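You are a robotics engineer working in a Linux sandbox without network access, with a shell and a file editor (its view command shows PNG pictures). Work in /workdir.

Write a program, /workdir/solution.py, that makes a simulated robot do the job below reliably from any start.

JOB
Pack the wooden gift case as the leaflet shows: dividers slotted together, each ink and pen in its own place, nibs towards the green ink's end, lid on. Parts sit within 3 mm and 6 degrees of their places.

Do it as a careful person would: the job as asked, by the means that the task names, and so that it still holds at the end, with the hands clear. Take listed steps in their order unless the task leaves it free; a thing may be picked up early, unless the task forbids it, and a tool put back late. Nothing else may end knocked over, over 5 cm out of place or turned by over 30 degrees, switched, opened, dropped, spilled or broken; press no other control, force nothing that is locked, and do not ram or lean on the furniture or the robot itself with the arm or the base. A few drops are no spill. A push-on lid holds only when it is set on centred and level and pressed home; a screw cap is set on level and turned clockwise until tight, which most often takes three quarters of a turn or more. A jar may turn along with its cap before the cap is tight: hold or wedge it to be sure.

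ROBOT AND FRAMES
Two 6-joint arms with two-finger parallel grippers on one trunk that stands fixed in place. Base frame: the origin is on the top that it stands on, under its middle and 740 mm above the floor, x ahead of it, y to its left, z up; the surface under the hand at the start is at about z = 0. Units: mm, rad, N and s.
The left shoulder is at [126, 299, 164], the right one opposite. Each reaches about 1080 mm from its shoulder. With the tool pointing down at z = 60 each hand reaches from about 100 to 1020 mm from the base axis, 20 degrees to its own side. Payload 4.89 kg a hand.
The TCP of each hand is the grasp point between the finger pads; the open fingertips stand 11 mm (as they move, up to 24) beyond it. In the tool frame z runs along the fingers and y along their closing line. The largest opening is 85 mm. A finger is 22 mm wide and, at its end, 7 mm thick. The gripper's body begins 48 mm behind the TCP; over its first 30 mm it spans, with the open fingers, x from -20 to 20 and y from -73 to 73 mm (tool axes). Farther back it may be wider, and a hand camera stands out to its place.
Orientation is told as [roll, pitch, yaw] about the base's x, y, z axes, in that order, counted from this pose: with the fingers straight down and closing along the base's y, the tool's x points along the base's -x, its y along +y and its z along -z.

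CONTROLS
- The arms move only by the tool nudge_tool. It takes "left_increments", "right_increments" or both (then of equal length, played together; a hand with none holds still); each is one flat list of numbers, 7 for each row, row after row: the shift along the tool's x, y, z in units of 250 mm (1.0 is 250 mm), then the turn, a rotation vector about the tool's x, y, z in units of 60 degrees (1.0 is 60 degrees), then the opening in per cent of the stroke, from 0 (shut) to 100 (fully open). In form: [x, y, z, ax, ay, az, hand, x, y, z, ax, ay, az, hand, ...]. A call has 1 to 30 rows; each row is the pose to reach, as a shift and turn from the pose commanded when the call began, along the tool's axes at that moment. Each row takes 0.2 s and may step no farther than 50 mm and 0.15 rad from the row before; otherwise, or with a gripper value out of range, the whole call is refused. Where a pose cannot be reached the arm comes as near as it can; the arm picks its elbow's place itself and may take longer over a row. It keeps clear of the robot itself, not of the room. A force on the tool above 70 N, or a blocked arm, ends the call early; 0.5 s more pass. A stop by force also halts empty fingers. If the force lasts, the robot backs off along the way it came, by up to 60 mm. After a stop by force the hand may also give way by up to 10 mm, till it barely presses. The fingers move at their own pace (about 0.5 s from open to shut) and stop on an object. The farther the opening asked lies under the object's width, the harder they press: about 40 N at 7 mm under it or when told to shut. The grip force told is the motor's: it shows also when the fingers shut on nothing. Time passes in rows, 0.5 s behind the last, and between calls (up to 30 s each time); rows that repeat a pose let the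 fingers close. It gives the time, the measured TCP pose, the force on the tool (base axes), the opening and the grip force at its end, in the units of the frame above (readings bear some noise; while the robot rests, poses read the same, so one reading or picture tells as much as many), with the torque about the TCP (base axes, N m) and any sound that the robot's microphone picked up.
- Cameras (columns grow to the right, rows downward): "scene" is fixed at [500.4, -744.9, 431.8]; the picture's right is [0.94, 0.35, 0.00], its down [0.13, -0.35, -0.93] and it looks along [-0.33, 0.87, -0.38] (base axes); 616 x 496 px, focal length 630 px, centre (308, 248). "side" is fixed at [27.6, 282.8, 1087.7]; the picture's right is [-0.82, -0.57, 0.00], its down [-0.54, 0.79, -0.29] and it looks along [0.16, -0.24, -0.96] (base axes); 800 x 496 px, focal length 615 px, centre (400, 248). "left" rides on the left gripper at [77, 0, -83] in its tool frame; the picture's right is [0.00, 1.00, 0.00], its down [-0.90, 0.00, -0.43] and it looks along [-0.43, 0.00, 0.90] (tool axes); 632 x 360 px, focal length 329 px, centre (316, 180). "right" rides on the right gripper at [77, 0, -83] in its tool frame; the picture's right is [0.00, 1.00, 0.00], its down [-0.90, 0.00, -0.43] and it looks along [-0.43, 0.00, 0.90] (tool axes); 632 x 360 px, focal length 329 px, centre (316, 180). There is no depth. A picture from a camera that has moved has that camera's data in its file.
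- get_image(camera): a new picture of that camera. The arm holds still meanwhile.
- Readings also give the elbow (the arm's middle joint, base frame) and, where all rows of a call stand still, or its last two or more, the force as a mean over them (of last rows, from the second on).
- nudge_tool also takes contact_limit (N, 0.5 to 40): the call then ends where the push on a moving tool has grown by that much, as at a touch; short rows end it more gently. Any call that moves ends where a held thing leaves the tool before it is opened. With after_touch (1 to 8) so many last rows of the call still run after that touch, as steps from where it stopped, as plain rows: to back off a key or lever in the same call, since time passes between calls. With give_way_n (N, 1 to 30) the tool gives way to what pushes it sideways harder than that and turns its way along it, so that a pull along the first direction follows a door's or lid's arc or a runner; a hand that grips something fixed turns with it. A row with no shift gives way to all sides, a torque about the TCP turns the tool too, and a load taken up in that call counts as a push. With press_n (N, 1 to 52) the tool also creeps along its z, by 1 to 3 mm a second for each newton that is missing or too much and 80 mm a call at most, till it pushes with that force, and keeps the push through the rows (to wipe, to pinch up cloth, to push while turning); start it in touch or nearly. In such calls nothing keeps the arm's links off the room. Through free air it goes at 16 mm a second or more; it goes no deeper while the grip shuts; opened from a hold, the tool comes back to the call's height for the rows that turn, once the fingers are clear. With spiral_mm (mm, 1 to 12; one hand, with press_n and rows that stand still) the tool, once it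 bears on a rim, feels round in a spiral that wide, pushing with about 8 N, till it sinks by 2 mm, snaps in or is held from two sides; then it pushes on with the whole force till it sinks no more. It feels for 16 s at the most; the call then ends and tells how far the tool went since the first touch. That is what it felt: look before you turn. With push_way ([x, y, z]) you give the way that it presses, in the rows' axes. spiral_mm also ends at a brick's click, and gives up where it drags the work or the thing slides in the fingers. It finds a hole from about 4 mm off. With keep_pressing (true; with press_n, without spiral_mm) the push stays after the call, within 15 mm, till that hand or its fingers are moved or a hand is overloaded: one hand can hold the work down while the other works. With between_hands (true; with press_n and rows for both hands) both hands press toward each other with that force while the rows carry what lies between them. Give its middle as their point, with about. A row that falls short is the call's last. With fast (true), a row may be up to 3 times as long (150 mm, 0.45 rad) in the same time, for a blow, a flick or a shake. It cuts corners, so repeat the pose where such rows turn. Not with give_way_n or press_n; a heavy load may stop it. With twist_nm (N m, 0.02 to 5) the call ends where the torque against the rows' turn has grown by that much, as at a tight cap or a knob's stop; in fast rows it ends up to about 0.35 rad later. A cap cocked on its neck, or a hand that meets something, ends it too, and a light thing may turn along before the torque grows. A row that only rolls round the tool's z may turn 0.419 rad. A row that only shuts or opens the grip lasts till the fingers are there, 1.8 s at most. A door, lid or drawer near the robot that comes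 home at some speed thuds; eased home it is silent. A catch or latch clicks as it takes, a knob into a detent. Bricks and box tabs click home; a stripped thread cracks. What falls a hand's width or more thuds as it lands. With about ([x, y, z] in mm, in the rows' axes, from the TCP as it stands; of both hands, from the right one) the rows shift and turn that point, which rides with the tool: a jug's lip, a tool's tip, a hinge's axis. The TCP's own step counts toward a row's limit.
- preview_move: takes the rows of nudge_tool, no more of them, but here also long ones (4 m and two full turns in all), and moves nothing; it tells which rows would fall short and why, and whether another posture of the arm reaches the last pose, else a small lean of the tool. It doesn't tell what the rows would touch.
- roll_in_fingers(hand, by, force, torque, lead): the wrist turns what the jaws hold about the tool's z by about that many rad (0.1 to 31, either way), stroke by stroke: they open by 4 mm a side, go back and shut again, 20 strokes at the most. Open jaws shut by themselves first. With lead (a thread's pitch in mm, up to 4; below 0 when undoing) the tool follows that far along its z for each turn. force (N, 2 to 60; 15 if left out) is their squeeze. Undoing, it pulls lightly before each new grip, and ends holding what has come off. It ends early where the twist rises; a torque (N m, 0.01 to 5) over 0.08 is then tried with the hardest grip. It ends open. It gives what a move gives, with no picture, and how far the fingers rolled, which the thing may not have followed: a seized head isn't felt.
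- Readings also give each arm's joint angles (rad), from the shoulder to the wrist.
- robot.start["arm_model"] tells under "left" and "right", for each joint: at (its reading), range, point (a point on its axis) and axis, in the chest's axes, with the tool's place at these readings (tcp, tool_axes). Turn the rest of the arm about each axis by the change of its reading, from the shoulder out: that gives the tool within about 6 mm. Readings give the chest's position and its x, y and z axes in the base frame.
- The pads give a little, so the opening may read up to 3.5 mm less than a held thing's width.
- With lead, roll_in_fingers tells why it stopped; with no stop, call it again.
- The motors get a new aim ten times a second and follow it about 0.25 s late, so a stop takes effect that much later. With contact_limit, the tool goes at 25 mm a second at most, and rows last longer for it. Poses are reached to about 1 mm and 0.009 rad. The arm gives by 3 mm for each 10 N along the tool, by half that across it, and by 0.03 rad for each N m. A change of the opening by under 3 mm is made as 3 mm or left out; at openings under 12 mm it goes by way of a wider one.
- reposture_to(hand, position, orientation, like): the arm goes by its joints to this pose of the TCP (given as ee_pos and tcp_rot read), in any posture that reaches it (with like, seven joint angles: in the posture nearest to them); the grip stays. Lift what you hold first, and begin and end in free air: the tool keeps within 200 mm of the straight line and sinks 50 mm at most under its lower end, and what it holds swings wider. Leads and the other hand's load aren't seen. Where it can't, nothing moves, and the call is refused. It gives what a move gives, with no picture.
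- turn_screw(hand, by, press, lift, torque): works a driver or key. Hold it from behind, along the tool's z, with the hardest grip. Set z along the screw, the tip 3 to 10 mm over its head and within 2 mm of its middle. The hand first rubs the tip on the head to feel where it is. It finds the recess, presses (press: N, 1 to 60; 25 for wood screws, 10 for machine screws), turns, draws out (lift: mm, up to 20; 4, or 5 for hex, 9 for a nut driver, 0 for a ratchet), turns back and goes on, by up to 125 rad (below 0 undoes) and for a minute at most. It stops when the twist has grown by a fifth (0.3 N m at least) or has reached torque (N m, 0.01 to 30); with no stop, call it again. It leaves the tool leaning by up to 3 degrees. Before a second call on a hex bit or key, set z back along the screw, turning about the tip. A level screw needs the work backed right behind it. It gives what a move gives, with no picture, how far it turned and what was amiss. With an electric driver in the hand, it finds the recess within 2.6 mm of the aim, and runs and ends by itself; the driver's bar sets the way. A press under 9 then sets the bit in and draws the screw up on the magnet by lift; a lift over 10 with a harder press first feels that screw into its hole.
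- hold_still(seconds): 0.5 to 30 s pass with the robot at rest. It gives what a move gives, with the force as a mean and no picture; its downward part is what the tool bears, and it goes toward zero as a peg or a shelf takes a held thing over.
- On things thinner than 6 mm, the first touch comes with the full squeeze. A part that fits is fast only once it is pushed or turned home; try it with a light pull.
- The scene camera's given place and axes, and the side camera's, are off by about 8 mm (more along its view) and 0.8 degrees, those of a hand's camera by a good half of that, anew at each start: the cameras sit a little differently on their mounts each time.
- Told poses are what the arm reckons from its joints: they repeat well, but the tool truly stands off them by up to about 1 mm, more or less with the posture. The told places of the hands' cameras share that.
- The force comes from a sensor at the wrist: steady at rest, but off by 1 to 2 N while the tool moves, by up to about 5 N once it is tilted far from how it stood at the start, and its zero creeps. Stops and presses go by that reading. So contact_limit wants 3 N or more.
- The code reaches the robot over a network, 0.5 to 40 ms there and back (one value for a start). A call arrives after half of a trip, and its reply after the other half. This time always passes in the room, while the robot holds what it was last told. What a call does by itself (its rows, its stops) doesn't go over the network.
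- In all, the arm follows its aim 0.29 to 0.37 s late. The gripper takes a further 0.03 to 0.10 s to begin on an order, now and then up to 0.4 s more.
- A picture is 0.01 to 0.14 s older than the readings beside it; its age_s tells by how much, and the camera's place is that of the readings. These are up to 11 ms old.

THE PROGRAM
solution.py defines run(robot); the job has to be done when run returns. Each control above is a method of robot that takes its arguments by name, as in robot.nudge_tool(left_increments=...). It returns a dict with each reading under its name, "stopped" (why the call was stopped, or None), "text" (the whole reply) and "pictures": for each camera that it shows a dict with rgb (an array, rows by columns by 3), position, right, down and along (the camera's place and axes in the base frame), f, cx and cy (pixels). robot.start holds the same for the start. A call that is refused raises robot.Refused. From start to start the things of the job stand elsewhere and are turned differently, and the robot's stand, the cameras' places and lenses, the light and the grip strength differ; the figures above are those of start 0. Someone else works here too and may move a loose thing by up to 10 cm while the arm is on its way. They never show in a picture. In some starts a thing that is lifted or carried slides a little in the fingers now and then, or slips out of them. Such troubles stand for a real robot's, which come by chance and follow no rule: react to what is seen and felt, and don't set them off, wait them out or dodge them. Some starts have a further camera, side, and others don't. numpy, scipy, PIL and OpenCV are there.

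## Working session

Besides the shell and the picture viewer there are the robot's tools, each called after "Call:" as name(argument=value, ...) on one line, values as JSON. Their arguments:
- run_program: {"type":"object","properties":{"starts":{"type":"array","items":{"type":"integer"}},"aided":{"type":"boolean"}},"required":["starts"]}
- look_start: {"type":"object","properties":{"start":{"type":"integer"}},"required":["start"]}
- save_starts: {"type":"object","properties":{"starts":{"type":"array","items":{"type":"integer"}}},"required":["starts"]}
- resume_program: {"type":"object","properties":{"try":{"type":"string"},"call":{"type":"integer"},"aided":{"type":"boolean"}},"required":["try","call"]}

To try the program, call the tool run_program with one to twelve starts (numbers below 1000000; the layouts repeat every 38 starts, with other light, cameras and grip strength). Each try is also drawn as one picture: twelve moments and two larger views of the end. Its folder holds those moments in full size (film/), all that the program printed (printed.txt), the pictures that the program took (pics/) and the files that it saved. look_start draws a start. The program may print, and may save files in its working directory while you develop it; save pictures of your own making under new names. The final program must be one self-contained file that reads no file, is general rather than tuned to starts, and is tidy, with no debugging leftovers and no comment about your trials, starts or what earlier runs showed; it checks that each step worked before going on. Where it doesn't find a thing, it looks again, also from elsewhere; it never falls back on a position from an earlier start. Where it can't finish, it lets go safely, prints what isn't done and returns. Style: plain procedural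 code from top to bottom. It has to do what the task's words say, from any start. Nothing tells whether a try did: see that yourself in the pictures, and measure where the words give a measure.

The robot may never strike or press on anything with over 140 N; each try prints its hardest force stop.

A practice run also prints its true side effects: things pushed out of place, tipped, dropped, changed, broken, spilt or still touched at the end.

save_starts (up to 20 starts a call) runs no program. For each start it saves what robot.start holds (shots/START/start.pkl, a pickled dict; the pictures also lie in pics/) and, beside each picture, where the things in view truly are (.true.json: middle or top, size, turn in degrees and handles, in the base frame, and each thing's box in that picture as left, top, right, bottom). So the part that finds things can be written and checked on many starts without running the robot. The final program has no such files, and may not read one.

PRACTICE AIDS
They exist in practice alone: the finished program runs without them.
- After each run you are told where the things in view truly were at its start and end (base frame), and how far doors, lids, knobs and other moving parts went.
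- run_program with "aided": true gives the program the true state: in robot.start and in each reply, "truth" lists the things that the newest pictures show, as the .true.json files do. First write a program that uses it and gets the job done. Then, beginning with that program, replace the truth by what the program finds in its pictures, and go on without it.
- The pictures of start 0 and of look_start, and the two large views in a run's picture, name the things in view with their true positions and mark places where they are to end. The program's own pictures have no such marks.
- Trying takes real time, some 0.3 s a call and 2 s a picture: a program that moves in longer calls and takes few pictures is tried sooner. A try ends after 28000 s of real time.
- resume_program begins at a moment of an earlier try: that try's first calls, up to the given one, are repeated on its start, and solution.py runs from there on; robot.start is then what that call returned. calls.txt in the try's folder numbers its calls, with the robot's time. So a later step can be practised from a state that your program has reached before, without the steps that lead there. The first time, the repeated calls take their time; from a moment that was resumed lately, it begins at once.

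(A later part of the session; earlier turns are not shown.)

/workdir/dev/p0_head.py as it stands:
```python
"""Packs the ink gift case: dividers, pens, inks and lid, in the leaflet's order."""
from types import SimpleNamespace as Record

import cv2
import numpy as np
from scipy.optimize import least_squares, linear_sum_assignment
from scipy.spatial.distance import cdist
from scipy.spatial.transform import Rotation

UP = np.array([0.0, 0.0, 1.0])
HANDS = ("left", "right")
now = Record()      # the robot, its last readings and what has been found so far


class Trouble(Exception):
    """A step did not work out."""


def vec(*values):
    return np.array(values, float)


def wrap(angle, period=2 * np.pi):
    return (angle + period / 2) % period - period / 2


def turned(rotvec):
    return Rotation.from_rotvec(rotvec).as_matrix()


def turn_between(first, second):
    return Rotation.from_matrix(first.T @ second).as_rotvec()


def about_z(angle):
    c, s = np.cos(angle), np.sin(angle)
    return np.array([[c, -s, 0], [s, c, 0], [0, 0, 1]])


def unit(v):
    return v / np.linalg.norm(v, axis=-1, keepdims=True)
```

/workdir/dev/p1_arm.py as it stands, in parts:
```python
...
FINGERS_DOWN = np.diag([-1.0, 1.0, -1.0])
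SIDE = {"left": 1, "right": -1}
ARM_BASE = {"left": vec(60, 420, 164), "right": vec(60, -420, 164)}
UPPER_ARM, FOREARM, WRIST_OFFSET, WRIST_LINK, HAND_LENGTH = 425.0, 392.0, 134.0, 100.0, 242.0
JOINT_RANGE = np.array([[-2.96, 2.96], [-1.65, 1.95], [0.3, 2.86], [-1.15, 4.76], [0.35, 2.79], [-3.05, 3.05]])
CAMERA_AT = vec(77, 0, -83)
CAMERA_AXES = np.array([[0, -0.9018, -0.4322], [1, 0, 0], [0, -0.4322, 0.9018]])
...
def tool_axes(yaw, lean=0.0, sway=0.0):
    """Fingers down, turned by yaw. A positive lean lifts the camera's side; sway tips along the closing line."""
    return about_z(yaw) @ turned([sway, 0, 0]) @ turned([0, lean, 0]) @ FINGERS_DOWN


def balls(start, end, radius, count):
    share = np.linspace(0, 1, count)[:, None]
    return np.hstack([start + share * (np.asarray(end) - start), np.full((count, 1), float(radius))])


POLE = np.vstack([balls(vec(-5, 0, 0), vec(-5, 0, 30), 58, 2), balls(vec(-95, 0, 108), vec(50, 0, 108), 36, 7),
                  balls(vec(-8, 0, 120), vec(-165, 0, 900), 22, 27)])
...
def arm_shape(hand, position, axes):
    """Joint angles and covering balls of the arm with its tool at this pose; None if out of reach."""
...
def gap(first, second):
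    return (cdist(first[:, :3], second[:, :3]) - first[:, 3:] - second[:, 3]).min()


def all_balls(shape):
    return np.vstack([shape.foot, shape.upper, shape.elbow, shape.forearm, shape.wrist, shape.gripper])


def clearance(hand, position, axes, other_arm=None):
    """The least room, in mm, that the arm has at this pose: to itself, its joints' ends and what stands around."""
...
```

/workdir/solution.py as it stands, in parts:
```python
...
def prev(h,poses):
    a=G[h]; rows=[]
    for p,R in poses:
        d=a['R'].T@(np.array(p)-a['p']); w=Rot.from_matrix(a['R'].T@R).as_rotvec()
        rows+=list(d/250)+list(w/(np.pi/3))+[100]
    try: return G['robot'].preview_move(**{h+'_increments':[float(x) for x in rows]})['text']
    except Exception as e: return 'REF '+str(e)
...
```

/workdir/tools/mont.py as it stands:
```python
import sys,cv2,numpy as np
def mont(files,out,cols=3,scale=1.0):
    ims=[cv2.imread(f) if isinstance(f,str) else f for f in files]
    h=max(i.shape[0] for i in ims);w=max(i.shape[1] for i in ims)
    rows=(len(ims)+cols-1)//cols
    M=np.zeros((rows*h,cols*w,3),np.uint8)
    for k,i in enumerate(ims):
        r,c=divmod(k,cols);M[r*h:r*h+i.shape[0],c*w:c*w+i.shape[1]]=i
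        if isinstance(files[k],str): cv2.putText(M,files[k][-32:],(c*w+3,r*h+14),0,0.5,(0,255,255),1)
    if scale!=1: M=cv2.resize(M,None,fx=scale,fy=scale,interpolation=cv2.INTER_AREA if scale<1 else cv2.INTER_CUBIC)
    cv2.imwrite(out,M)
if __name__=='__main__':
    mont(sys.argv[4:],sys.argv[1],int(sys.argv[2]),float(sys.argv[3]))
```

View /workdir/view/m.png

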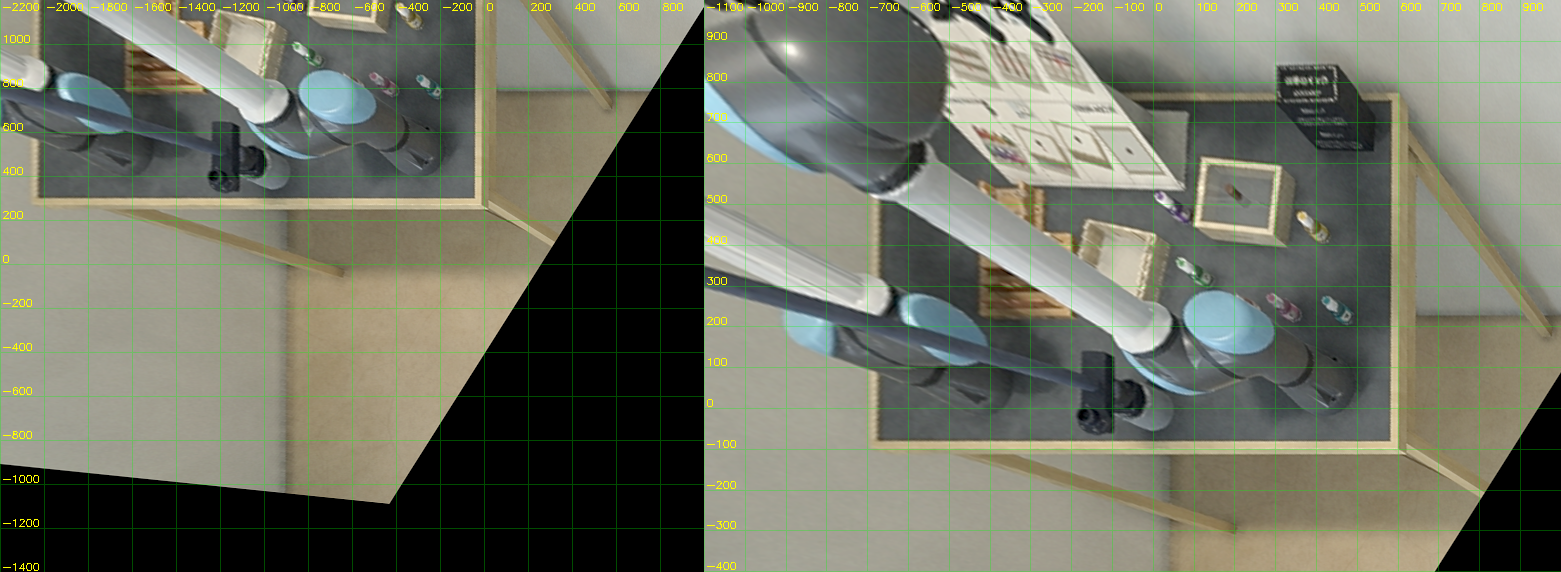

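```bash
cd /workdir && cat > dev/p2_move.py <<'E'

# ---------------------------------------------------------------- moving

def read(hand, name):
    return np.array(now.reading[f"{hand}_{name}"], float)


def tool_pose(hand):
    return read(hand, "ee_pos"), Rotation.from_euler("xyz", read(hand, "tcp_rot")).as_matrix() @ FINGERS_DOWN


def other_hand(hand):
    return HANDS[1 - HANDS.index(hand)]


def idle_balls(hand):
    """Balls round the arm that is not this hand's."""
    other = other_hand(hand)
    return all_balls(arm_shape(other, *tool_pose(other)))


def as_rows(origin, poses, opening):
    rows = []
    for position, axes in poses:
        shift, turn = origin[1].T @ (position - origin[0]), turn_between(origin[1], axes)
        rows += [*(shift / 250), *(turn / (np.pi / 3)), np.clip(opening / 0.85, 0, 100)]
    return [float(value) for value in rows]


def play(hand, poses, **options):
    """Runs the hand through these poses, a row each, and tells why it was stopped, if it was."""
    for first in range(0, len(poses), 20):
        rows = as_rows(now.aim[hand], poses[first:first + 20], now.opening[hand])
        now.reading = now.robot.nudge_tool(**{hand + "_increments": rows}, **options)
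        now.aim[hand] = poses[first:first + 20][-1]
        if now.reading["stopped"] or "out of reach" in now.reading["text"]:
            now.aim[hand] = tool_pose(hand)
            return now.reading["stopped"] or "out of reach"
    return None


def line(start, goal, step=40.0):
    turn = turn_between(start[1], goal[1])
    count = int(max(np.linalg.norm(goal[0] - start[0]) / step, np.linalg.norm(turn) / 0.12)) + 1
    return [(start[0] + (goal[0] - start[0]) * k / count, start[1] @ turned(turn * k / count))
            for k in range(1, count + 1)]


def glide(hand, poses):
    """A move through free air that ends at rest."""
    stopped = play(hand, poses + poses[-1:] * 2)
    now.aim[hand] = tool_pose(hand)
    if stopped:
        raise Trouble(f"the {hand} arm was stopped on its way ({stopped})")


def go(hand, position, axes=None, step=40.0):
    start = now.aim[hand]
    glide(hand, line(start, (position, start[1] if axes is None else axes), step))


def set_jaws(hand, opening):
    now.opening[hand] = opening
    play(hand, [now.aim[hand]] * 3)
    return float(read(hand, "gripper_width"))


def round_the_base(hand, position, axes):
    """A pose as the wrist's distance and bearing from the arm's base, height, swing and unwrapped yaw."""
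    shape = arm_shape(hand, position, axes)
    wrist = position - HAND_LENGTH * axes[:, 2] - ARM_BASE[hand]
    swing = np.cross(-UP, axes[:, 2])
    swing *= np.arccos(np.clip(-axes[2, 2], -1, 1)) / max(np.linalg.norm(swing), 1e-9)
    upright = turned(-swing) @ axes
    near = shape.heading + SIDE[hand] * shape.joints[5]
    yaw = near + wrap(np.arctan2(-upright[1, 0], -upright[0, 0]) - near)
    return vec(np.hypot(*wrist[:2]), np.arctan2(wrist[1], wrist[0]), position[2], swing[0], swing[1], yaw)


def arc(hand, start, goal, bulge, rise, count):
    first, last = round_the_base(hand, *start), round_the_base(hand, *goal)
    poses = []
    for share in np.arange(1, count + 1) / count:
        radius, bearing, height, swing_x, swing_y, yaw = first + share * (last - first)
        hump = np.sin(np.pi * share)
        axes = turned([swing_x, swing_y, 0]) @ tool_axes(yaw)
        position = ARM_BASE[hand] + (radius + bulge * hump) * vec(np.cos(bearing), np.sin(bearing), 0)
        position += HAND_LENGTH * axes[:, 2]
        position[2] = height + rise * hump
        poses.append((position, axes))
    return poses


def route(hand, start, goal, idle):
    """Rows of a free way between two raised poses, or None."""
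    wanted = min(10.0, clearance(hand, *start, idle) - 2, clearance(hand, *goal, idle) - 2)
    if wanted < -150:
        return None
    for bulge, rise in ((0, 0), (60, 0), (0, 70), (-70, 40), (70, 80), (140, 40), (-70, 150), (100, 170), (220, 100)):
        if all(clearance(hand, *pose, idle) >= wanted for pose in arc(hand, start, goal, bulge, rise, 16)):
            count = 1
            while True:
                poses = [start] + arc(hand, start, goal, bulge, rise, count)
                worst = max(max(np.linalg.norm(b[0] - a[0]) / 44, np.linalg.norm(turn_between(a[1], b[1])) / 0.135)
                            for a, b in zip(poses, poses[1:]))
                if worst <= 1:
                    return poses[1:]
                count = int(count * worst) + 1
    return None


def travel(hand, position, axes):
    poses = route(hand, now.aim[hand], (position, axes), idle_balls(hand))
    if poses is None:
        raise Trouble(f"no free way for the {hand} arm")
    glide(hand, poses)


def begin(robot):
    now.robot, now.reading, now.tall_things = robot, robot.start, None
    now.aim = {hand: tool_pose(hand) for hand in HANDS}
    now.opening = {hand: 85.0 for hand in HANDS}

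E
cat > dev/x_dbg.py <<'E'

import pickle
def snap(hand,name):
    p=now.robot.get_image(camera=hand)['pictures'][hand]
    pickle.dump((p,{k:v for k,v in now.reading.items() if k!='pictures'}),open(f'{name}.pkl','wb'))
    return p
def view_pose(target,dist,yaw,slant):
    axes=tool_axes(yaw,0.447-slant)
    return np.array(target,float)-axes@(CAMERA_AXES[:,2]*dist+CAMERA_AT),axes
def lookat(hand,target,dist,yaw,slant,name):
    p,R=view_pose(target,dist,np.radians(yaw),np.radians(slant))
    c=clearance(hand,p,R,idle_balls(hand))
    if c<25 or p[2]<75: print('skip',name,round(c),p.round()); return
    try: travel(hand,p,R)
    except Trouble as e: print(name,e); return
    snap(hand,name)
E
cat dev/p0_head.py dev/p1_arm.py dev/p2_move.py dev/x_dbg.py > solution.py; cat >> solution.py <<'E'
def run(robot):
    begin(robot)
    now.tall_things=np.vstack([balls(vec(555+.62*z,-80,z),vec(555+.62*z,330,z),20,16) for z in range(0,260,30)])
    travel('right',vec(200,-800,330),tool_axes(-1.2))
    k=0
    for yaw in (-102,-12,78,168-360,33,-57):
        for dist,slant in ((270,10),(190,5),(210,45)):
            lookat('left',[333,62,20],dist,yaw,slant,f'case{k:02d}'); k+=1
    k=0
    for x in (285,385):
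        for yaw in (0,-90,90,180):
            for dist,slant in ((250,10),(190,10),(200,50)):
                lookat('left',[x,300,20],dist,yaw,slant,f'rack{k:02d}'); k+=1
    k=0
    for yaw in (0,-90,90,180):
        for dist,slant in ((190,10),(160,20),(170,45)):
            lookat('left',[490,340,20],dist,yaw,slant,f'pen{k:02d}'); k+=1
    travel('left',vec(300,700,330),tool_axes(1.0))
    k=0
    for yaw in (0,-90,90,180):
        for dist,slant in ((290,10),(210,10),(230,50)):
            lookat('right',[480,-230,20],dist,yaw,slant,f'lid{k:02d}'); k+=1
    k=0
    for yaw in (0,90,45,-45):
        for dist,slant in ((200,10),(150,55)):
            lookat('right',[318,-130,30],dist,yaw,slant,f'ink{k:02d}'); k+=1
    # clearance model against the robot's own check
    rng=np.random.default_rng(0); out=[]
    travel('right',vec(400,-300,200),tool_axes(0.5))
    idle=idle_balls('right')
    while len(out)<700:
        p=vec(rng.uniform(-20,330),rng.uniform(-600,330),rng.uniform(25,120)); R=tool_axes(rng.uniform(-3.14,3.14),rng.uniform(-.3,.8),rng.uniform(-.5,.5)*(rng.random()<.5))
        c=clearance('right',p,R,idle)
        if not -30<c<40: continue
        ps=arc('right',now.aim['right'],(p,R),60,60,24)
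        try: t=robot.preview_move(right_increments=as_rows(now.aim['right'],ps,40))['text']
        except Exception as e: t='REF'+str(e)
        out.append((ps,t))
    pickle.dump((out,idle),open('prev.pk','wb'))
E
```

```text
(no output)
```

Call:
run_program(starts=[4])

```text
start 4: the program ran to its end; ended at 196 s after 829 calls; force stops 0; side effects: none; picture: runs/005_start4/film.png
truly, at the start (base frame, mm): wooden gift case middle [333.0, 62.0, 18.0], turned 168.0 degrees; long divider middle [365.0, 300.0, 19.0], turned -90.0 degrees; long divider middle [405.0, 300.0, 19.0], turned -90.0 degrees; notched divider middle [245.0, 300.0, 19.0], turned -90.0 degrees; notched divider middle [285.0, 300.0, 19.0], turned -90.0 degrees; notched divider middle [325.0, 300.0, 19.0], turned -90.0 degrees; small red ink bottle middle [159.0, -282.0, 26.0], turned 85.0 degrees; small orange ink bottle middle [236.0, -253.0, 26.0], turned -107.0 degrees; small yellow ink bottle middle [429.0, -415.0, 26.0], turned 67.0 degrees; small green ink bottle middle [318.0, -130.0, 26.0], turned -13.0 degrees; small teal ink bottle middle [229.0, -473.0, 26.0], turned -154.0 degrees; small blue ink bottle middle [153.0, -3.0, 26.0], turned 177.0 degrees; small purple ink bottle middle [475.0, -80.0, 26.0], turned -11.0 degrees; small pink ink bottle middle [235.0, -344.0, 26.0], turned -174.0 degrees; blue gift pen middle [468.0, 340.0, 23.0], turned -90.0 degrees; red gift pen middle [512.0, 340.0, 23.0], turned -90.0 degrees
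truly, at the end (base frame, mm): wooden gift case middle [333.0, 62.0, 18.0], turned 168.0 degrees; long divider middle [365.0, 300.0, 19.0], turned -90.0 degrees; long divider middle [405.0, 300.0, 19.0], turned -90.0 degrees; notched divider middle [245.0, 300.0, 19.0], turned -90.0 degrees; notched divider middle [285.0, 300.0, 19.0], turned -90.0 degrees; notched divider middle [325.0, 300.0, 19.0], turned -90.0 degrees; small red ink bottle middle [159.0, -282.0, 26.0], turned 85.0 degrees; small orange ink bottle middle [236.0, -253.0, 26.0], turned -107.0 degrees; small yellow ink bottle middle [429.0, -415.0, 26.0], turned 67.0 degrees; small green ink bottle middle [239.0, -146.0, 26.0], turned 4.0 degrees; small teal ink bottle middle [229.0, -473.0, 26.0], turned -154.0 degrees; small blue ink bottle middle [153.0, -3.0, 26.0], turned 177.0 degrees; small purple ink bottle middle [475.0, -80.0, 26.0], turned -11.0 degrees; small pink ink bottle middle [235.0, -344.0, 26.0], turned -174.0 degrees; blue gift pen middle [468.0, 340.0, 23.0], turned -90.0 degrees; red gift pen middle [512.0, 340.0, 23.0], turned -90.0 degrees
skip rack02 -200 [236. 300. 105.]
skip rack05 23 [285. 349. 105.]
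skip rack09 0 [277. 300. 166.]
skip rack10 3 [266. 300. 106.]
skip rack11 -17 [334. 300. 105.]
skip rack14 17 [336. 300. 105.]
skip rack21 -11 [377. 300. 166.]
skip rack22 -10 [366. 300. 106.]
skip rack23 -19 [434. 300. 105.]
skip pen09 19 [471. 340. 106.]
skip pen10 14 [476. 340.  80.]
skip pen11 -8 [510. 340.  87.]
skip lid09 17 [ 479. -230.  205.]
skip lid10 18 [ 465. -230.  126.]
skip lid11 -2 [ 552. -230.  124.]
```

```bash
cd /workdir && cat > /tmp/t.py <<'E'
import sys,pickle,re,collections
exec(open('dev/p0_head.py').read()+open('dev/p1_arm.py').read())
out,idle=pickle.load(open('runs/005_start4/prev.pk','rb'))
def comps(p,R):
    s=arm_shape('right',p,R)
    if s is None: return None
    return dict(joint=300*min((s.joints - JOINT_RANGE[:, 0]).min(), (JOINT_RANGE[:, 1] - s.joints).min()),
      wr_foot=gap(s.wrist,s.foot),wr_up=gap(s.wrist,s.upper),gr_foot=gap(s.gripper[:-3],s.foot),gr_up=gap(s.gripper[:-3],s.upper),cam_self=gap(s.gripper[-3:],np.vstack([s.foot,s.upper])),
      fa_foot=gap(s.forearm[7:],s.foot),fa_up=gap(s.forearm[7:],s.upper),gr_fa=gap(s.gripper,s.forearm),
      up_pole=gap(np.vstack([s.upper,s.elbow]),POLE),fa_pole=gap(s.forearm,POLE),wr_pole=gap(s.wrist,POLE),gr_pole=gap(s.gripper[:-3],POLE),cam_pole=gap(s.gripper[-3:],POLE),other=gap(all_balls(s),idle))
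ok=collections.defaultdict(list); bad=collections.defaultdict(list)
for ps,t in out:
    if t.startswith('REF'): continue
    m=re.search(r'row (\d+)',t); n=int(m.group(1))-1 if m else len(ps)
    for p in ps[max(0,n-3):n]:
        c=comps(*p)
        if c:
            for k,v in c.items(): ok[k].append(v)
    if m:
        c=comps(*ps[n]); why=re.search(r'\(row \d+: ([^;]*)',t).group(1)
        if c is None: continue
        k=min(c,key=c.get); bad[(why[:45],k)].append(round(c[k]))
print(len(out),sum(t.startswith('REF') for _,t in out))
for k,v in ok.items(): print(k,np.sort(v)[:6].round())
for k,v in sorted(bad.items()): print(k,len(v),sorted(v)[-10:])
E
python3 /tmp/t.py
```

```text
700 0
joint [-9. -5. -4. -0.  1.  8.]
wr_foot [31. 31. 31. 31. 31. 32.]
wr_up [22. 24. 24. 24. 24. 25.]
gr_foot [42. 44. 48. 53. 55. 56.]
gr_up [28. 31. 34. 34. 35. 36.]
cam_self [ 8. 10. 14. 15. 15. 17.]
fa_foot [33. 33. 33. 33. 33. 34.]
fa_up [49. 51. 51. 52. 52. 52.]
gr_fa [22. 23. 25. 25. 27. 28.]
up_pole [ 9. 21. 26. 33. 37. 38.]
fa_pole [34. 35. 37. 40. 61. 61.]
wr_pole [-12.  -9.  -7.  -6.  -5.  -4.]
gr_pole [-22. -22. -19. -19. -18. -18.]
cam_pole [-21. -18. -17. -11.  -5.  -5.]
other [-2.  1.  1.  1.  1.  2.]
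('joint 6 at its end (1 is at the shoulder)', 'gr_fa') 20 [82, 82, 82, 82, 82, 82, 82, 82, 82, 82]
('joint 6 at its end (1 is at the shoulder)', 'gr_pole') 12 [21, 23, 26, 28, 41, 42, 70, 73, 76, 82]
('joint 6 at its end (1 is at the shoulder)', 'gr_up') 1 [71]
('joint 6 at its end (1 is at the shoulder)', 'joint') 21 [40, 40, 45, 55, 55, 56, 58, 62, 63, 63]
('joint 6 at its end (1 is at the shoulder)', 'other') 6 [40, 48, 52, 55, 57, 75]
('joint 6 at its end (1 is at the shoulder)', 'wr_pole') 2 [35, 49]
('the arm would meet the other arm', 'joint') 1 [-21]
('the arm would meet the other arm', 'other') 116 [40, 41, 41, 44, 45, 47, 47, 49, 51, 63]
('the arm would meet the other arm', 'wr_pole') 1 [28]
("the arm would meet the robot's body", 'cam_pole') 15 [-15, -14, -13, -13, -12, -11, -11, -10, -9, -7]
("the arm would meet the robot's body", 'cam_self') 45 [12, 13, 14, 16, 16, 17, 19, 22, 26, 46]
("the arm would meet the robot's body", 'gr_foot') 1 [20]
("the arm would meet the robot's body", 'gr_pole') 44 [4, 5, 5, 6, 8, 8, 10, 11, 12, 23]
("the arm would meet the robot's body", 'gr_up') 47 [39, 40, 40, 40, 40, 40, 42, 43, 59, 69]
("the arm would meet the robot's body", 'joint') 68 [25, 26, 26, 27, 27, 29, 30, 33, 39, 43]
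("the arm would meet the robot's body", 'up_pole') 5 [-8, 0, 6, 17, 23]
("the arm would meet the robot's body", 'wr_foot') 4 [6, 10, 11, 14]
("the arm would meet the robot's body", 'wr_pole') 16 [-18, -16, -11, -10, -9, -9, -8, -5, -4, 15]
("the arm would meet the robot's body", 'wr_up') 11 [3, 4, 4, 6, 6, 8, 10, 13, 13, 14]
```

```bash
cd /workdir && python3 - <<'E'
import sys; sys.path.insert(0,'tools')
from cam import *
from mont import mont
L=lambda n: pickle.load(open(f'runs/005_start4/{n}.pkl','rb'))[0]['rgb'][::-1,::-1,::-1].copy()
mont([L(n) for n in ['case02','case05','case08','case11','lid02','lid05','lid08','lid00','ink03']],'view/m.png',3,1)
E
```

```text
(no output)
```

View /workdir/view/m.png

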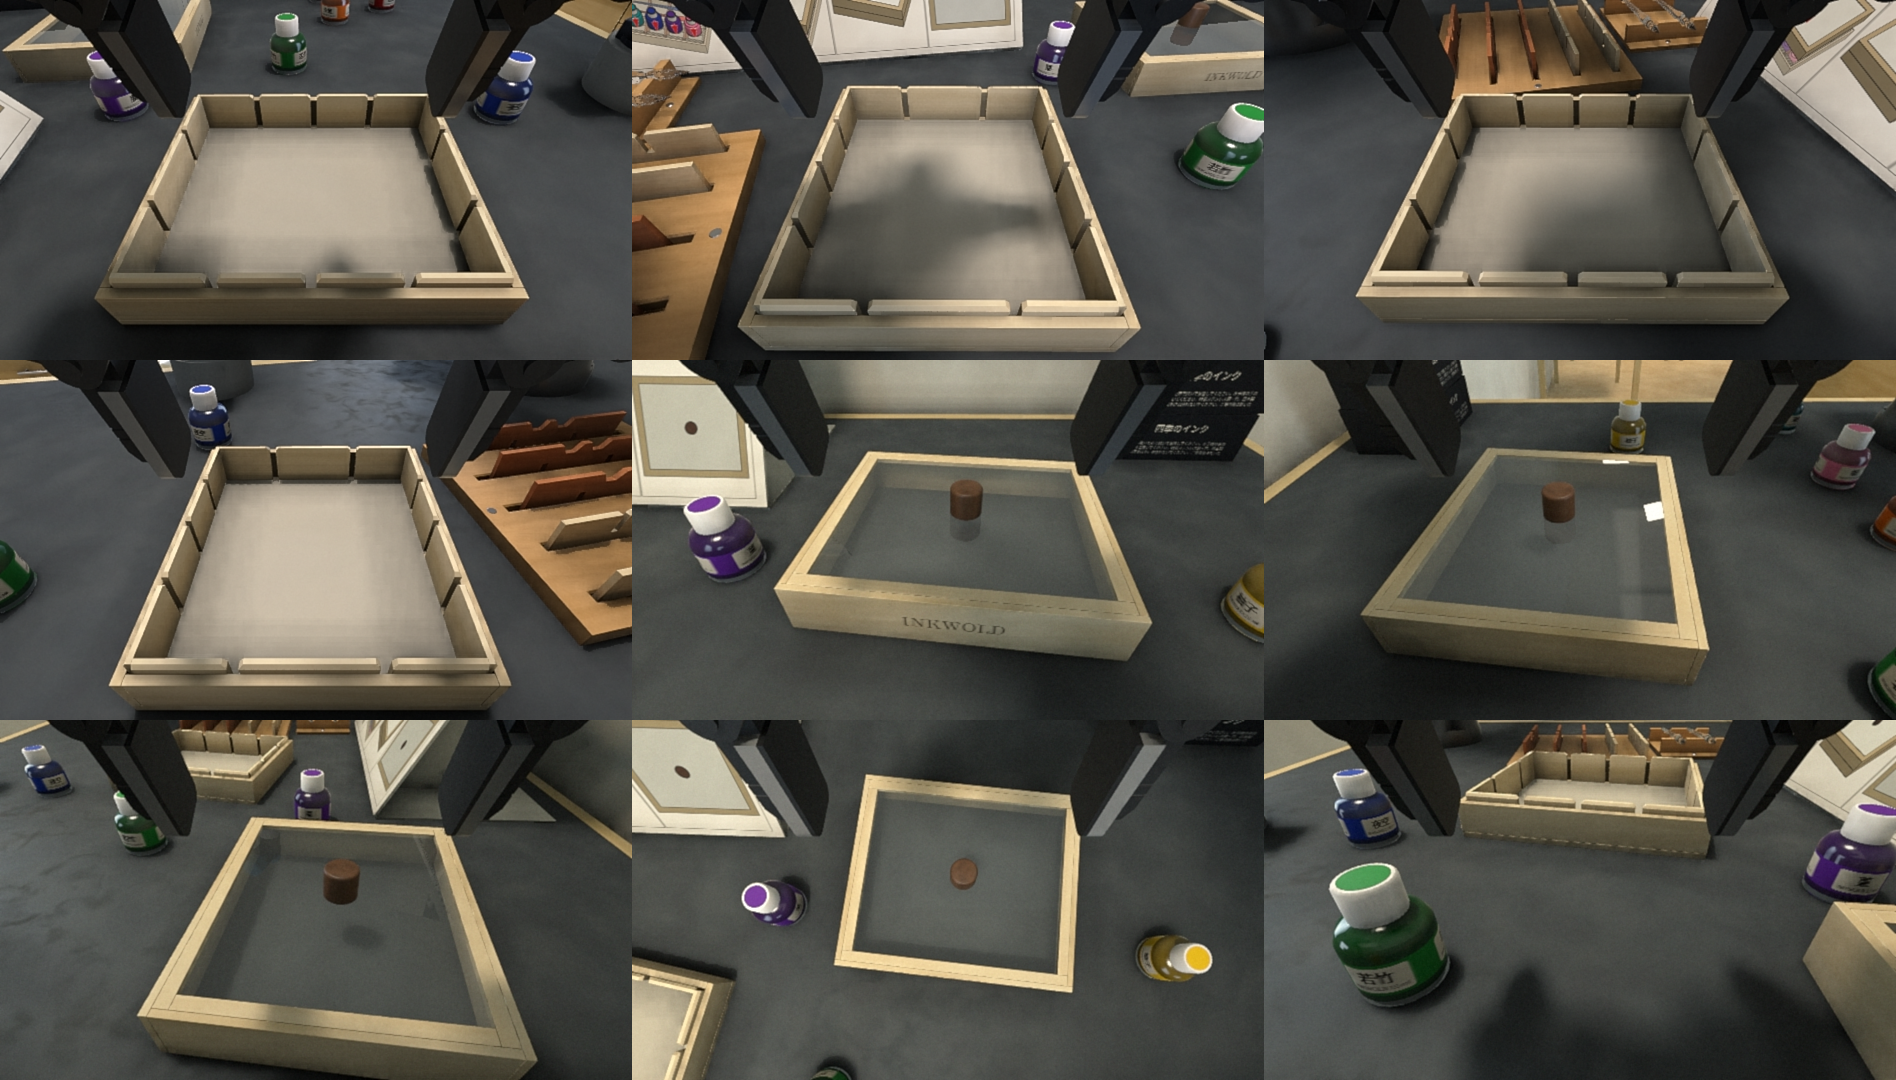

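```bash
cd /workdir && cat > dev/p3_see.py <<'E'

# ---------------------------------------------------------------- pictures and edges

def corners(low, high):
    return np.array([[x, y, z] for x in (low[0], high[0]) for y in (low[1], high[1]) for z in (low[2], high[2])], float)


def as_picture(shot, hand, opening):
    """A picture with its camera's data and a mask of what the fingers leave free."""
    rgb = shot["rgb"].astype(np.float32)
    picture = Record(rgb=rgb, grey=cv2.GaussianBlur(rgb.mean(axis=2), (0, 0), 0.6), hand=hand, f=shot["f"],
                     centre=vec(shot["cx"], shot["cy"]) - 0.5, position=np.array(shot["position"], float),
                     axes=Rotation.from_matrix(np.array([shot["right"], shot["down"], shot["along"]]).T).as_matrix(),
                     free=np.ones(rgb.shape[:2], np.uint8))
    if hand is not None:
        tip = 26 - 13 * (opening / 85) ** 2
        for side in (-1, 1):
            for low, high in (((-14, opening / 2 - 3, -30), (14, opening / 2 + 16, tip)),
                              ((-22, opening / 2 - 14, -52), (20, opening / 2 + 34, tip - 42))):
                seen = (corners(low, high) * [1, side, 1] - CAMERA_AT) @ CAMERA_AXES
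                outline = picture.centre + picture.f * seen[:, :2] / seen[:, 2:]
                cv2.fillConvexPoly(picture.free, cv2.convexHull(outline.astype(np.int32)), 0)
        picture.free = cv2.erode(picture.free, np.ones((7, 7), np.uint8))
    return picture


def take_picture(hand):
    return as_picture(now.robot.get_image(camera=hand)["pictures"][hand], hand, float(read(hand, "gripper_width")))


def camera_pose(picture, fault=None):
    """Where the camera truly is: the told pose, mended by the fault of its mount."""
    fault = now.mount_fault.get(picture.hand, np.zeros(6)) if fault is None else fault
    return picture.position + picture.axes @ fault[:3], picture.axes @ turned(fault[3:6])


def project(picture, points, fault=None):
    position, axes = camera_pose(picture, fault)
    seen = (points - position) @ axes
    return picture.centre + picture.f * seen[..., :2] / np.maximum(seen[..., 2:], 1.0)


def on_level(picture, pixels, height):
    """Where the sight lines through these pixels meet a level plane."""
    position, axes = camera_pose(picture)
    pixels = np.asarray(pixels, float)
    rays = np.concatenate([(pixels - picture.centre) / picture.f, np.ones(pixels.shape[:-1] + (1,))], -1) @ axes.T
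    return position + rays * (height - position[2]) / rays[..., 2:]


def sample(image, pixels):
    pixels = np.clip(pixels, -10, 5000).astype(np.float32)
    return cv2.remap(image, pixels[..., 0], pixels[..., 1], cv2.INTER_LINEAR, borderMode=cv2.BORDER_REPLICATE)


def in_sight(picture, pixels):
    height, width = picture.free.shape
    column, row = np.round(np.moveaxis(np.clip(pixels, -10, 5000), -1, 0)).astype(int)
    inside = (column >= 2) & (column < width - 2) & (row >= 2) & (row < height - 2)
    return inside & (picture.free[np.clip(row, 0, height - 1), np.clip(column, 0, width - 1)] > 0)


def edge(start, end, bright, spacing=3.0):
    """Points along a straight edge; each row holds the point, the edge's direction and the way to its bright side."""
    start, end = np.array(start, float), np.array(end, float)
    count = max(2, int(np.linalg.norm(end - start) / spacing))
    points = start + (np.arange(count)[:, None] + 0.5) / count * (end - start)
    return np.stack([points, np.tile(unit(end - start), (count, 1)), np.tile(np.array(bright, float), (count, 1))], 1)


def placed(place, edges):
    """Edges of a thing that stands at place (x, y, yaw)."""
    moved = edges @ about_z(place[2]).T
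    moved[:, 0, :2] += place[:2]
    return moved


def find_edges(picture, edges, reach, image=None, least=0.06):
    """Looks up to reach pixels to either side of each edge point for the step from dark to bright."""
    image = picture.grey if image is None else image
    pixels = project(picture, edges[:, 0])
    along = unit(project(picture, edges[:, 0] + edges[:, 1]) - pixels)
    across = along[:, ::-1] * [1, -1]
    across *= np.where(np.sum((project(picture, edges[:, 0] + edges[:, 2]) - pixels) * across, 1) < 0, -1, 1)[:, None]
    offsets = np.arange(-reach - 2, reach + 2.1, 0.5)
    lines = pixels[:, None] + offsets[:, None] * across[:, None]
    profile = np.mean([sample(image, lines + shift * along[:, None]) for shift in (-1.2, 0, 1.2)], axis=0)
    slope = profile[:, 2:] - profile[:, :-2]
    contrast = slope / (profile[:, 1:-1] + 12)
    peaks = (slope[:, 1:-1] >= slope[:, :-2]) & (slope[:, 1:-1] > slope[:, 2:]) & in_sight(picture, lines[:, 2:-2])
    best = np.argmax(peaks * contrast[:, 1:-1] * np.exp(-0.5 * (offsets[2:-2] / (reach + 1)) ** 2), axis=1)
    rows = np.arange(len(edges))
    before, top, after = (slope[rows, best + k] for k in range(3))
    offset = offsets[best + 2] + 0.25 * (before - after) / np.minimum(before - 2 * top + after, -1e-6)
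    visible = in_sight(picture, pixels)
    return Record(pixels=pixels + offset[:, None] * across, across=across, visible=visible,
                  found=visible & peaks[rows, best] & (contrast[rows, best + 1] > least))


def misses(picture, hits, points, fault=None):
    """How far, in pixels, the model's edge points lie inside the edges that were found for them."""
    return np.sum((project(picture, points, fault) - hits.pixels) * hits.across, axis=1)[hits.found]

E
cat > tools/env.py <<'E'
import sys,pickle,glob,json,os
sys.path.insert(0,'/workdir/tools')
for f in sorted(glob.glob('/workdir/dev/p[0-9]*.py')): exec(compile(open(f).read(),f,'exec'))
now.mount_fault={}; now.tall_things=None
from mont import mont
def load(f,hand=None):
    p,r=pickle.load(open(f,'rb'))[:2]
    if hand is None:
        hand=min(HANDS,key=lambda h:np.linalg.norm(np.array(r[h+'_ee_pos'])-p['position']))
    q=as_picture(p,hand,r[hand+'_gripper_width']); q.reading=r; q.name=os.path.basename(f); return q
def pview(p,o,u,v,ur,vr,s,grid=10,gain=1.0):
    U,V=np.meshgrid(np.arange(ur[0],ur[1],1/s),np.arange(vr[1],vr[0],-1/s))
    X=np.array(o,float)+U[...,None]*np.array(u,float)+V[...,None]*np.array(v,float)
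    q=project(p,X).astype(np.float32)
    im=np.clip(cv2.remap(p.rgb[:,:,::-1].copy(),q[...,0],q[...,1],cv2.INTER_CUBIC),0,255)
    im=(255*(im/255.)**(1/gain)).astype(np.uint8)
    if grid:
        ov=im.copy(); T=[]
        for a in np.arange(np.ceil(ur[0]/grid)*grid,ur[1],grid):
            x=int(round((a-ur[0])*s)); cv2.line(ov,(x,0),(x,im.shape[0]),(0,255,0),1); T.append((f'{a:g}',(x+2,10)))
        for a in np.arange(np.ceil(vr[0]/grid)*grid,vr[1],grid):
            y=int(round((vr[1]-a)*s)); cv2.line(ov,(0,y),(im.shape[1],y),(0,255,0),1); T.append((f'{a:g}',(2,y-2)))
        im=cv2.addWeighted(im,.75,ov,.25,0)
        for t,o in T: cv2.putText(im,t,o,0,.35,(0,255,255),1)
    return im
def u8(p): return np.ascontiguousarray(np.clip(p.rgb[:,:,::-1],0,255).astype(np.uint8))
E
cat > /tmp/t.py <<'E'
exec(open('/workdir/tools/env.py').read())
P=[load(f'runs/005_start4/case{k:02d}.pkl') for k in range(18)]
def rect(a,b,z):
    return [edge((a,-b+4,z),(a,b-4,z),(-1,0,0)),edge((-a,-b+4,z),(-a,b-4,z),(1,0,0)),edge((-a+4,b,z),(a-4,b,z),(0,-1,0)),edge((-a+4,-b,z),(a-4,-b,z),(0,1,0))]
E=np.vstack(rect(95,83,29))
def model(x):  # a,b,h
    e=E.copy(); e[:,0]+=-e[:,2]*np.array([x[0],x[1],0]); e[:,0,2]+=x[2]; return e
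x=np.r_[333,62,np.radians(168),np.zeros(6),0,0,0,0,0,0]
def vis(p,e):
    v=unit(camera_pose(p)[0]-e[:,0]); s=np.sum(v*e[:,2],1)/v[:,2]
    return (s>-0.02)&(s<0.7)
for reach in (12,8,4,2,2):
    now.mount_fault['left']=x[3:9]
    e=placed(x[:3],model(x[9:12])); H=[]
    for p in P:
        h=find_edges(p,e,reach); h.found&=vis(p,e); H.append(h)
    def res(x,split=False):
        e=placed(x[:3],model(x[9:12])); out=[]
        for p,h in zip(P,H):
            q=project(p,e[:,0],x[3:9])-p.centre
            q=q*(1+x[13]+x[14]*np.sum(q*q,1,keepdims=True)/p.f**2)+p.centre
            out.append(np.sum((q-h.pixels)*h.across,1)[h.found]-x[12])
        return out if split else np.concatenate(out+[x[9:12]*0.01,x[13:15]*1])
    x=least_squares(res,x,loss='cauchy',f_scale=max(.4,reach/4),x_scale='jac').x
    print(reach,x[:2].round(2),np.degrees(x[2]).round(2),x[3:6].round(2),x[6:9].round(4),'dims',x[9:12].round(2),'bias',x[12].round(2),'f,k',x[13:].round(4),np.median(abs(res(x))).round(3))
for p,h in zip(P,H):
    def r(y):
        e=placed(y[:3],model(x[9:12])); e[:,0,2]+=y[3]
        return misses(p,h,e[:,0],x[3:9])-x[12]
    s=least_squares(r,np.r_[x[:3],0],loss='cauchy',f_scale=.4)
    print(p.name,h.found.sum(),(s.x[:2]-x[:2]).round(2),np.degrees(s.x[2]-x[2]).round(2),s.x[3].round(2),np.median(abs(s.fun)).round(3))
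pickle.dump(x,open('/tmp/x4.pk','wb'))
im=u8(P[0]); im[P[0].free==0]//=2; im[P[0].free==0,2]+=100
for q in H[0].pixels[H[0].found]: cv2.circle(im,tuple(np.round(q).astype(int)),1,(0,255,0),-1)
cv2.imwrite('view/m.png',im)
E
python3 /tmp/t.py
```

```text
12 [333.04  61.35] 167.65 [-3.25 -0.45 -5.11] [-0.001   0.0032  0.003 ] dims [2.3  2.26 0.94] bias -3.15 f,k [ 0.0251 -0.001 ] 0.187
8 [333.05  61.35] 167.39 [-3.33 -0.38 -7.73] [0.     0.0032 0.0075] dims [3.88 3.81 0.61] bias -4.79 f,k [0.0333 0.0003] 0.179
4 [333.05  61.35] 167.45 [-3.31 -0.29 -4.61] [0.0002 0.0032 0.0066] dims [2.62 2.54 0.36] bias -2.96 f,k [0.0201 0.0023] 0.165
2 [333.04  61.35] 167.49 [-3.38 -0.3  -3.22] [0.0002 0.0035 0.006 ] dims [2.12 2.02 0.17] bias -2.23 f,k [0.0147 0.0024] 0.15
2 [333.05  61.36] 167.49 [-3.4  -0.28 -3.03] [0.0002 0.0036 0.006 ] dims [2.03 1.94 0.2 ] bias -2.08 f,k [0.0134 0.0031] 0.152
case00.pkl 190 [0.38 0.43] 0.06 3.18 0.089
case01.pkl 171 [0.12 0.31] 0.04 2.54 0.135
case02.pkl 35 [ -3.23 -25.82] -0.16 6.05 0.043
case03.pkl 216 [-0.56  0.09] 0.05 3.49 0.124
case04.pkl 123 [-0.12  0.04] -0.01 2.63 0.115
case05.pkl 89 [108109.83 -24107.83] 93.33 970.61 0.081
case06.pkl 188 [ 0.02 -0.5 ] -0.08 3.5 0.096
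case07.pkl 171 [-0.13 -0.09] -0.0 2.42 0.137
case08.pkl 35 [ -60.55 -139.99] -0.2 44.29 0.043
case09.pkl 215 [ 0.56 -0.06] -0.02 3.57 0.103
case10.pkl 118 [ 0.23 -0.24] 0.03 2.73 0.096
case11.pkl 85 [-27731.1   6141.3] 11.86 207.48 0.041
case12.pkl 217 [-0.41 -0.34] -0.01 3.68 0.062
case13.pkl 139 [ 0.03 -0.12] 0.02 2.44 0.046
case14.pkl 0 [0. 0.] 0.0 0.0 nan
case15.pkl 213 [-0.44  0.49] 0.03 3.64 0.056
case16.pkl 140 [-0.19  0.11] 0.01 2.89 0.07
case17.pkl 0 [0. 0.] 0.0 0.0 nan
numpy/_core/fromnumeric.py:3860: RuntimeWarning: Mean of empty slice.
  return _methods._mean(a, axis=axis, dtype=dtype,
numpy/_core/_methods.py:144: RuntimeWarning: invalid value encountered in scalar divide
  ret = ret.dtype.type(ret / rcount)
```

View /workdir/view/m.png

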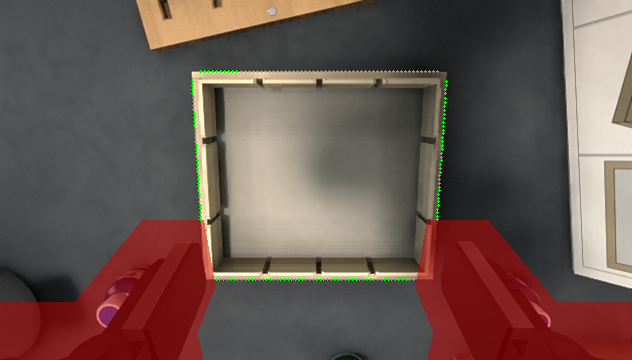

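```bash
cd /workdir && python3 - <<'E'
s=open('dev/p3_see.py').read()
s=s.replace('''        tip = 26 - 13 * (opening / 85) ** 2
''','''        tip = 24 - 13 * (opening / 85) ** 2
''').replace('''((-14, opening / 2 - 3, -30), (14, opening / 2 + 16, tip)),
                              ((-22, opening / 2 - 14, -52), (20, opening / 2 + 34, tip - 42))):''','''((-12, opening / 2 - 2, tip - 40), (12, opening / 2 + 10, tip)),
                              ((-15, opening / 2 - 2, tip - 58), (15, opening / 2 + 24, tip - 38))):''')
open('dev/p3_see.py','w').write(s)
s=open('/tmp/t.py').read()
s=s.replace("[x[9:12]*0.01,x[13:15]*1]","[x[9:11]*300,x[11:12]*0.01,x[13:15]*30000]").replace("for p,h in zip(P,H):\n    def r(y)","for p,h in zip(P,H):\n    if h.found.sum()<100: continue\n    def r(y)").replace("loss='cauchy',f_scale=max(.4,reach/4),x_scale='jac'","loss='soft_l1',f_scale=max(.2,reach/4),x_scale='jac'")
s=s.replace("x[9:11]*300","np.repeat(x[9:11],500)*3").replace("x[13:15]*30000","np.repeat(x[13:15],500)*300")
open('/tmp/t.py','w').write(s)
E
python3 /tmp/t.py
```

```text
12 [333.04  61.34] 167.58 [-3.06 -0.54  1.07] [-0.0014  0.0024  0.0043] dims [-0.    0.    0.04] bias 0.23 f,k [ 0. -0.] 0.043
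8 [333.04  61.34] 167.46 [-3.19 -0.55  1.42] [-0.0011  0.0028  0.0065] dims [-0.    0.   -0.26] bias 0.23 f,k [-0. -0.] 0.049
4 [333.04  61.34] 167.49 [-3.19 -0.44  1.41] [-0.0007  0.0028  0.0061] dims [ 0.   -0.   -0.19] bias 0.22 f,k [0. 0.] 0.045
2 [333.04  61.34] 167.51 [-3.23 -0.44  1.42] [-0.0006  0.003   0.0058] dims [ 0.  -0.  -0.2] bias 0.22 f,k [0. 0.] 0.037
2 [333.04  61.34] 167.5 [-3.23 -0.44  1.43] [-0.0007  0.003   0.0058] dims [ 0.   -0.   -0.21] bias 0.22 f,k [0. 0.] 0.038
case00.pkl 199 [ 0.24 -0.13] 0.04 -0.35 0.076
case01.pkl 180 [0.08 0.17] 0.04 -0.04 0.143
case03.pkl 224 [-0.04  0.  ] 0.05 -0.0 0.124
case04.pkl 131 [0.03 0.03] -0.0 0.04 0.145
case05.pkl 106 [216.13 -48.41] 0.21 0.22 0.05
case06.pkl 199 [0.12 0.05] -0.08 0.01 0.081
case07.pkl 181 [-0.09  0.09] -0.01 -0.18 0.147
case09.pkl 224 [0.03 0.05] -0.03 0.09 0.131
case10.pkl 126 [ 0.06 -0.19] 0.01 0.14 0.092
case11.pkl 108 [35.47 -7.96] 0.1 0.02 0.046
case12.pkl 224 [0.05 0.  ] -0.02 0.13 0.055
case13.pkl 149 [ 0.19 -0.  ] 0.0 -0.17 0.044
case15.pkl 220 [-0.18  0.03] 0.03 0.12 0.06
case16.pkl 149 [-0.08  0.  ] 0.01 0.29 0.056
```

```bash
cd /workdir && cat > /tmp/t2.py <<'E'
exec(open('/workdir/tools/env.py').read())
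x=pickle.load(open('/tmp/x4.pk','rb')); now.mount_fault['left']=x[3:9]
L=lambda n: load(f'runs/005_start4/{n}.pkl')
R=about_z(x[2]); o=vec(x[0],x[1],0)
def near(p):
    c=R.T@(camera_pose(p)[0]-o); return c
p=L('case01'); print(near(p))
a=pview(p,o+[0,0,35],R[:,0],R[:,1],(-20,100),(20,90),7,5,1.3)
p=L('case04'); print(near(p))
b=pview(p,o+[0,0,35],R[:,0],R[:,1],(-20,100),(20,90),7,5,1.3)
p=L('case02'); c=near(p); print(c); s=np.sign(c[1])
c1=pview(p,o+R[:,1]*78*s,R[:,0],UP,(-20,100),(-12,42),7,5,1.3)
c2=pview(p,o-R[:,1]*74*s,R[:,0],UP,(-20,100),(-12,42),7,5,1.3)
cv2.imwrite('view/m.png',np.vstack([np.hstack([a,b]),np.hstack([c1,c2])]))
E
python3 /tmp/t2.py
```

```text
[  3.19309686 -16.52477678 208.44353751]
[ 16.52344905   3.18617125 208.44447508]
[   4.11027966 -147.76787077  167.46728951]
```

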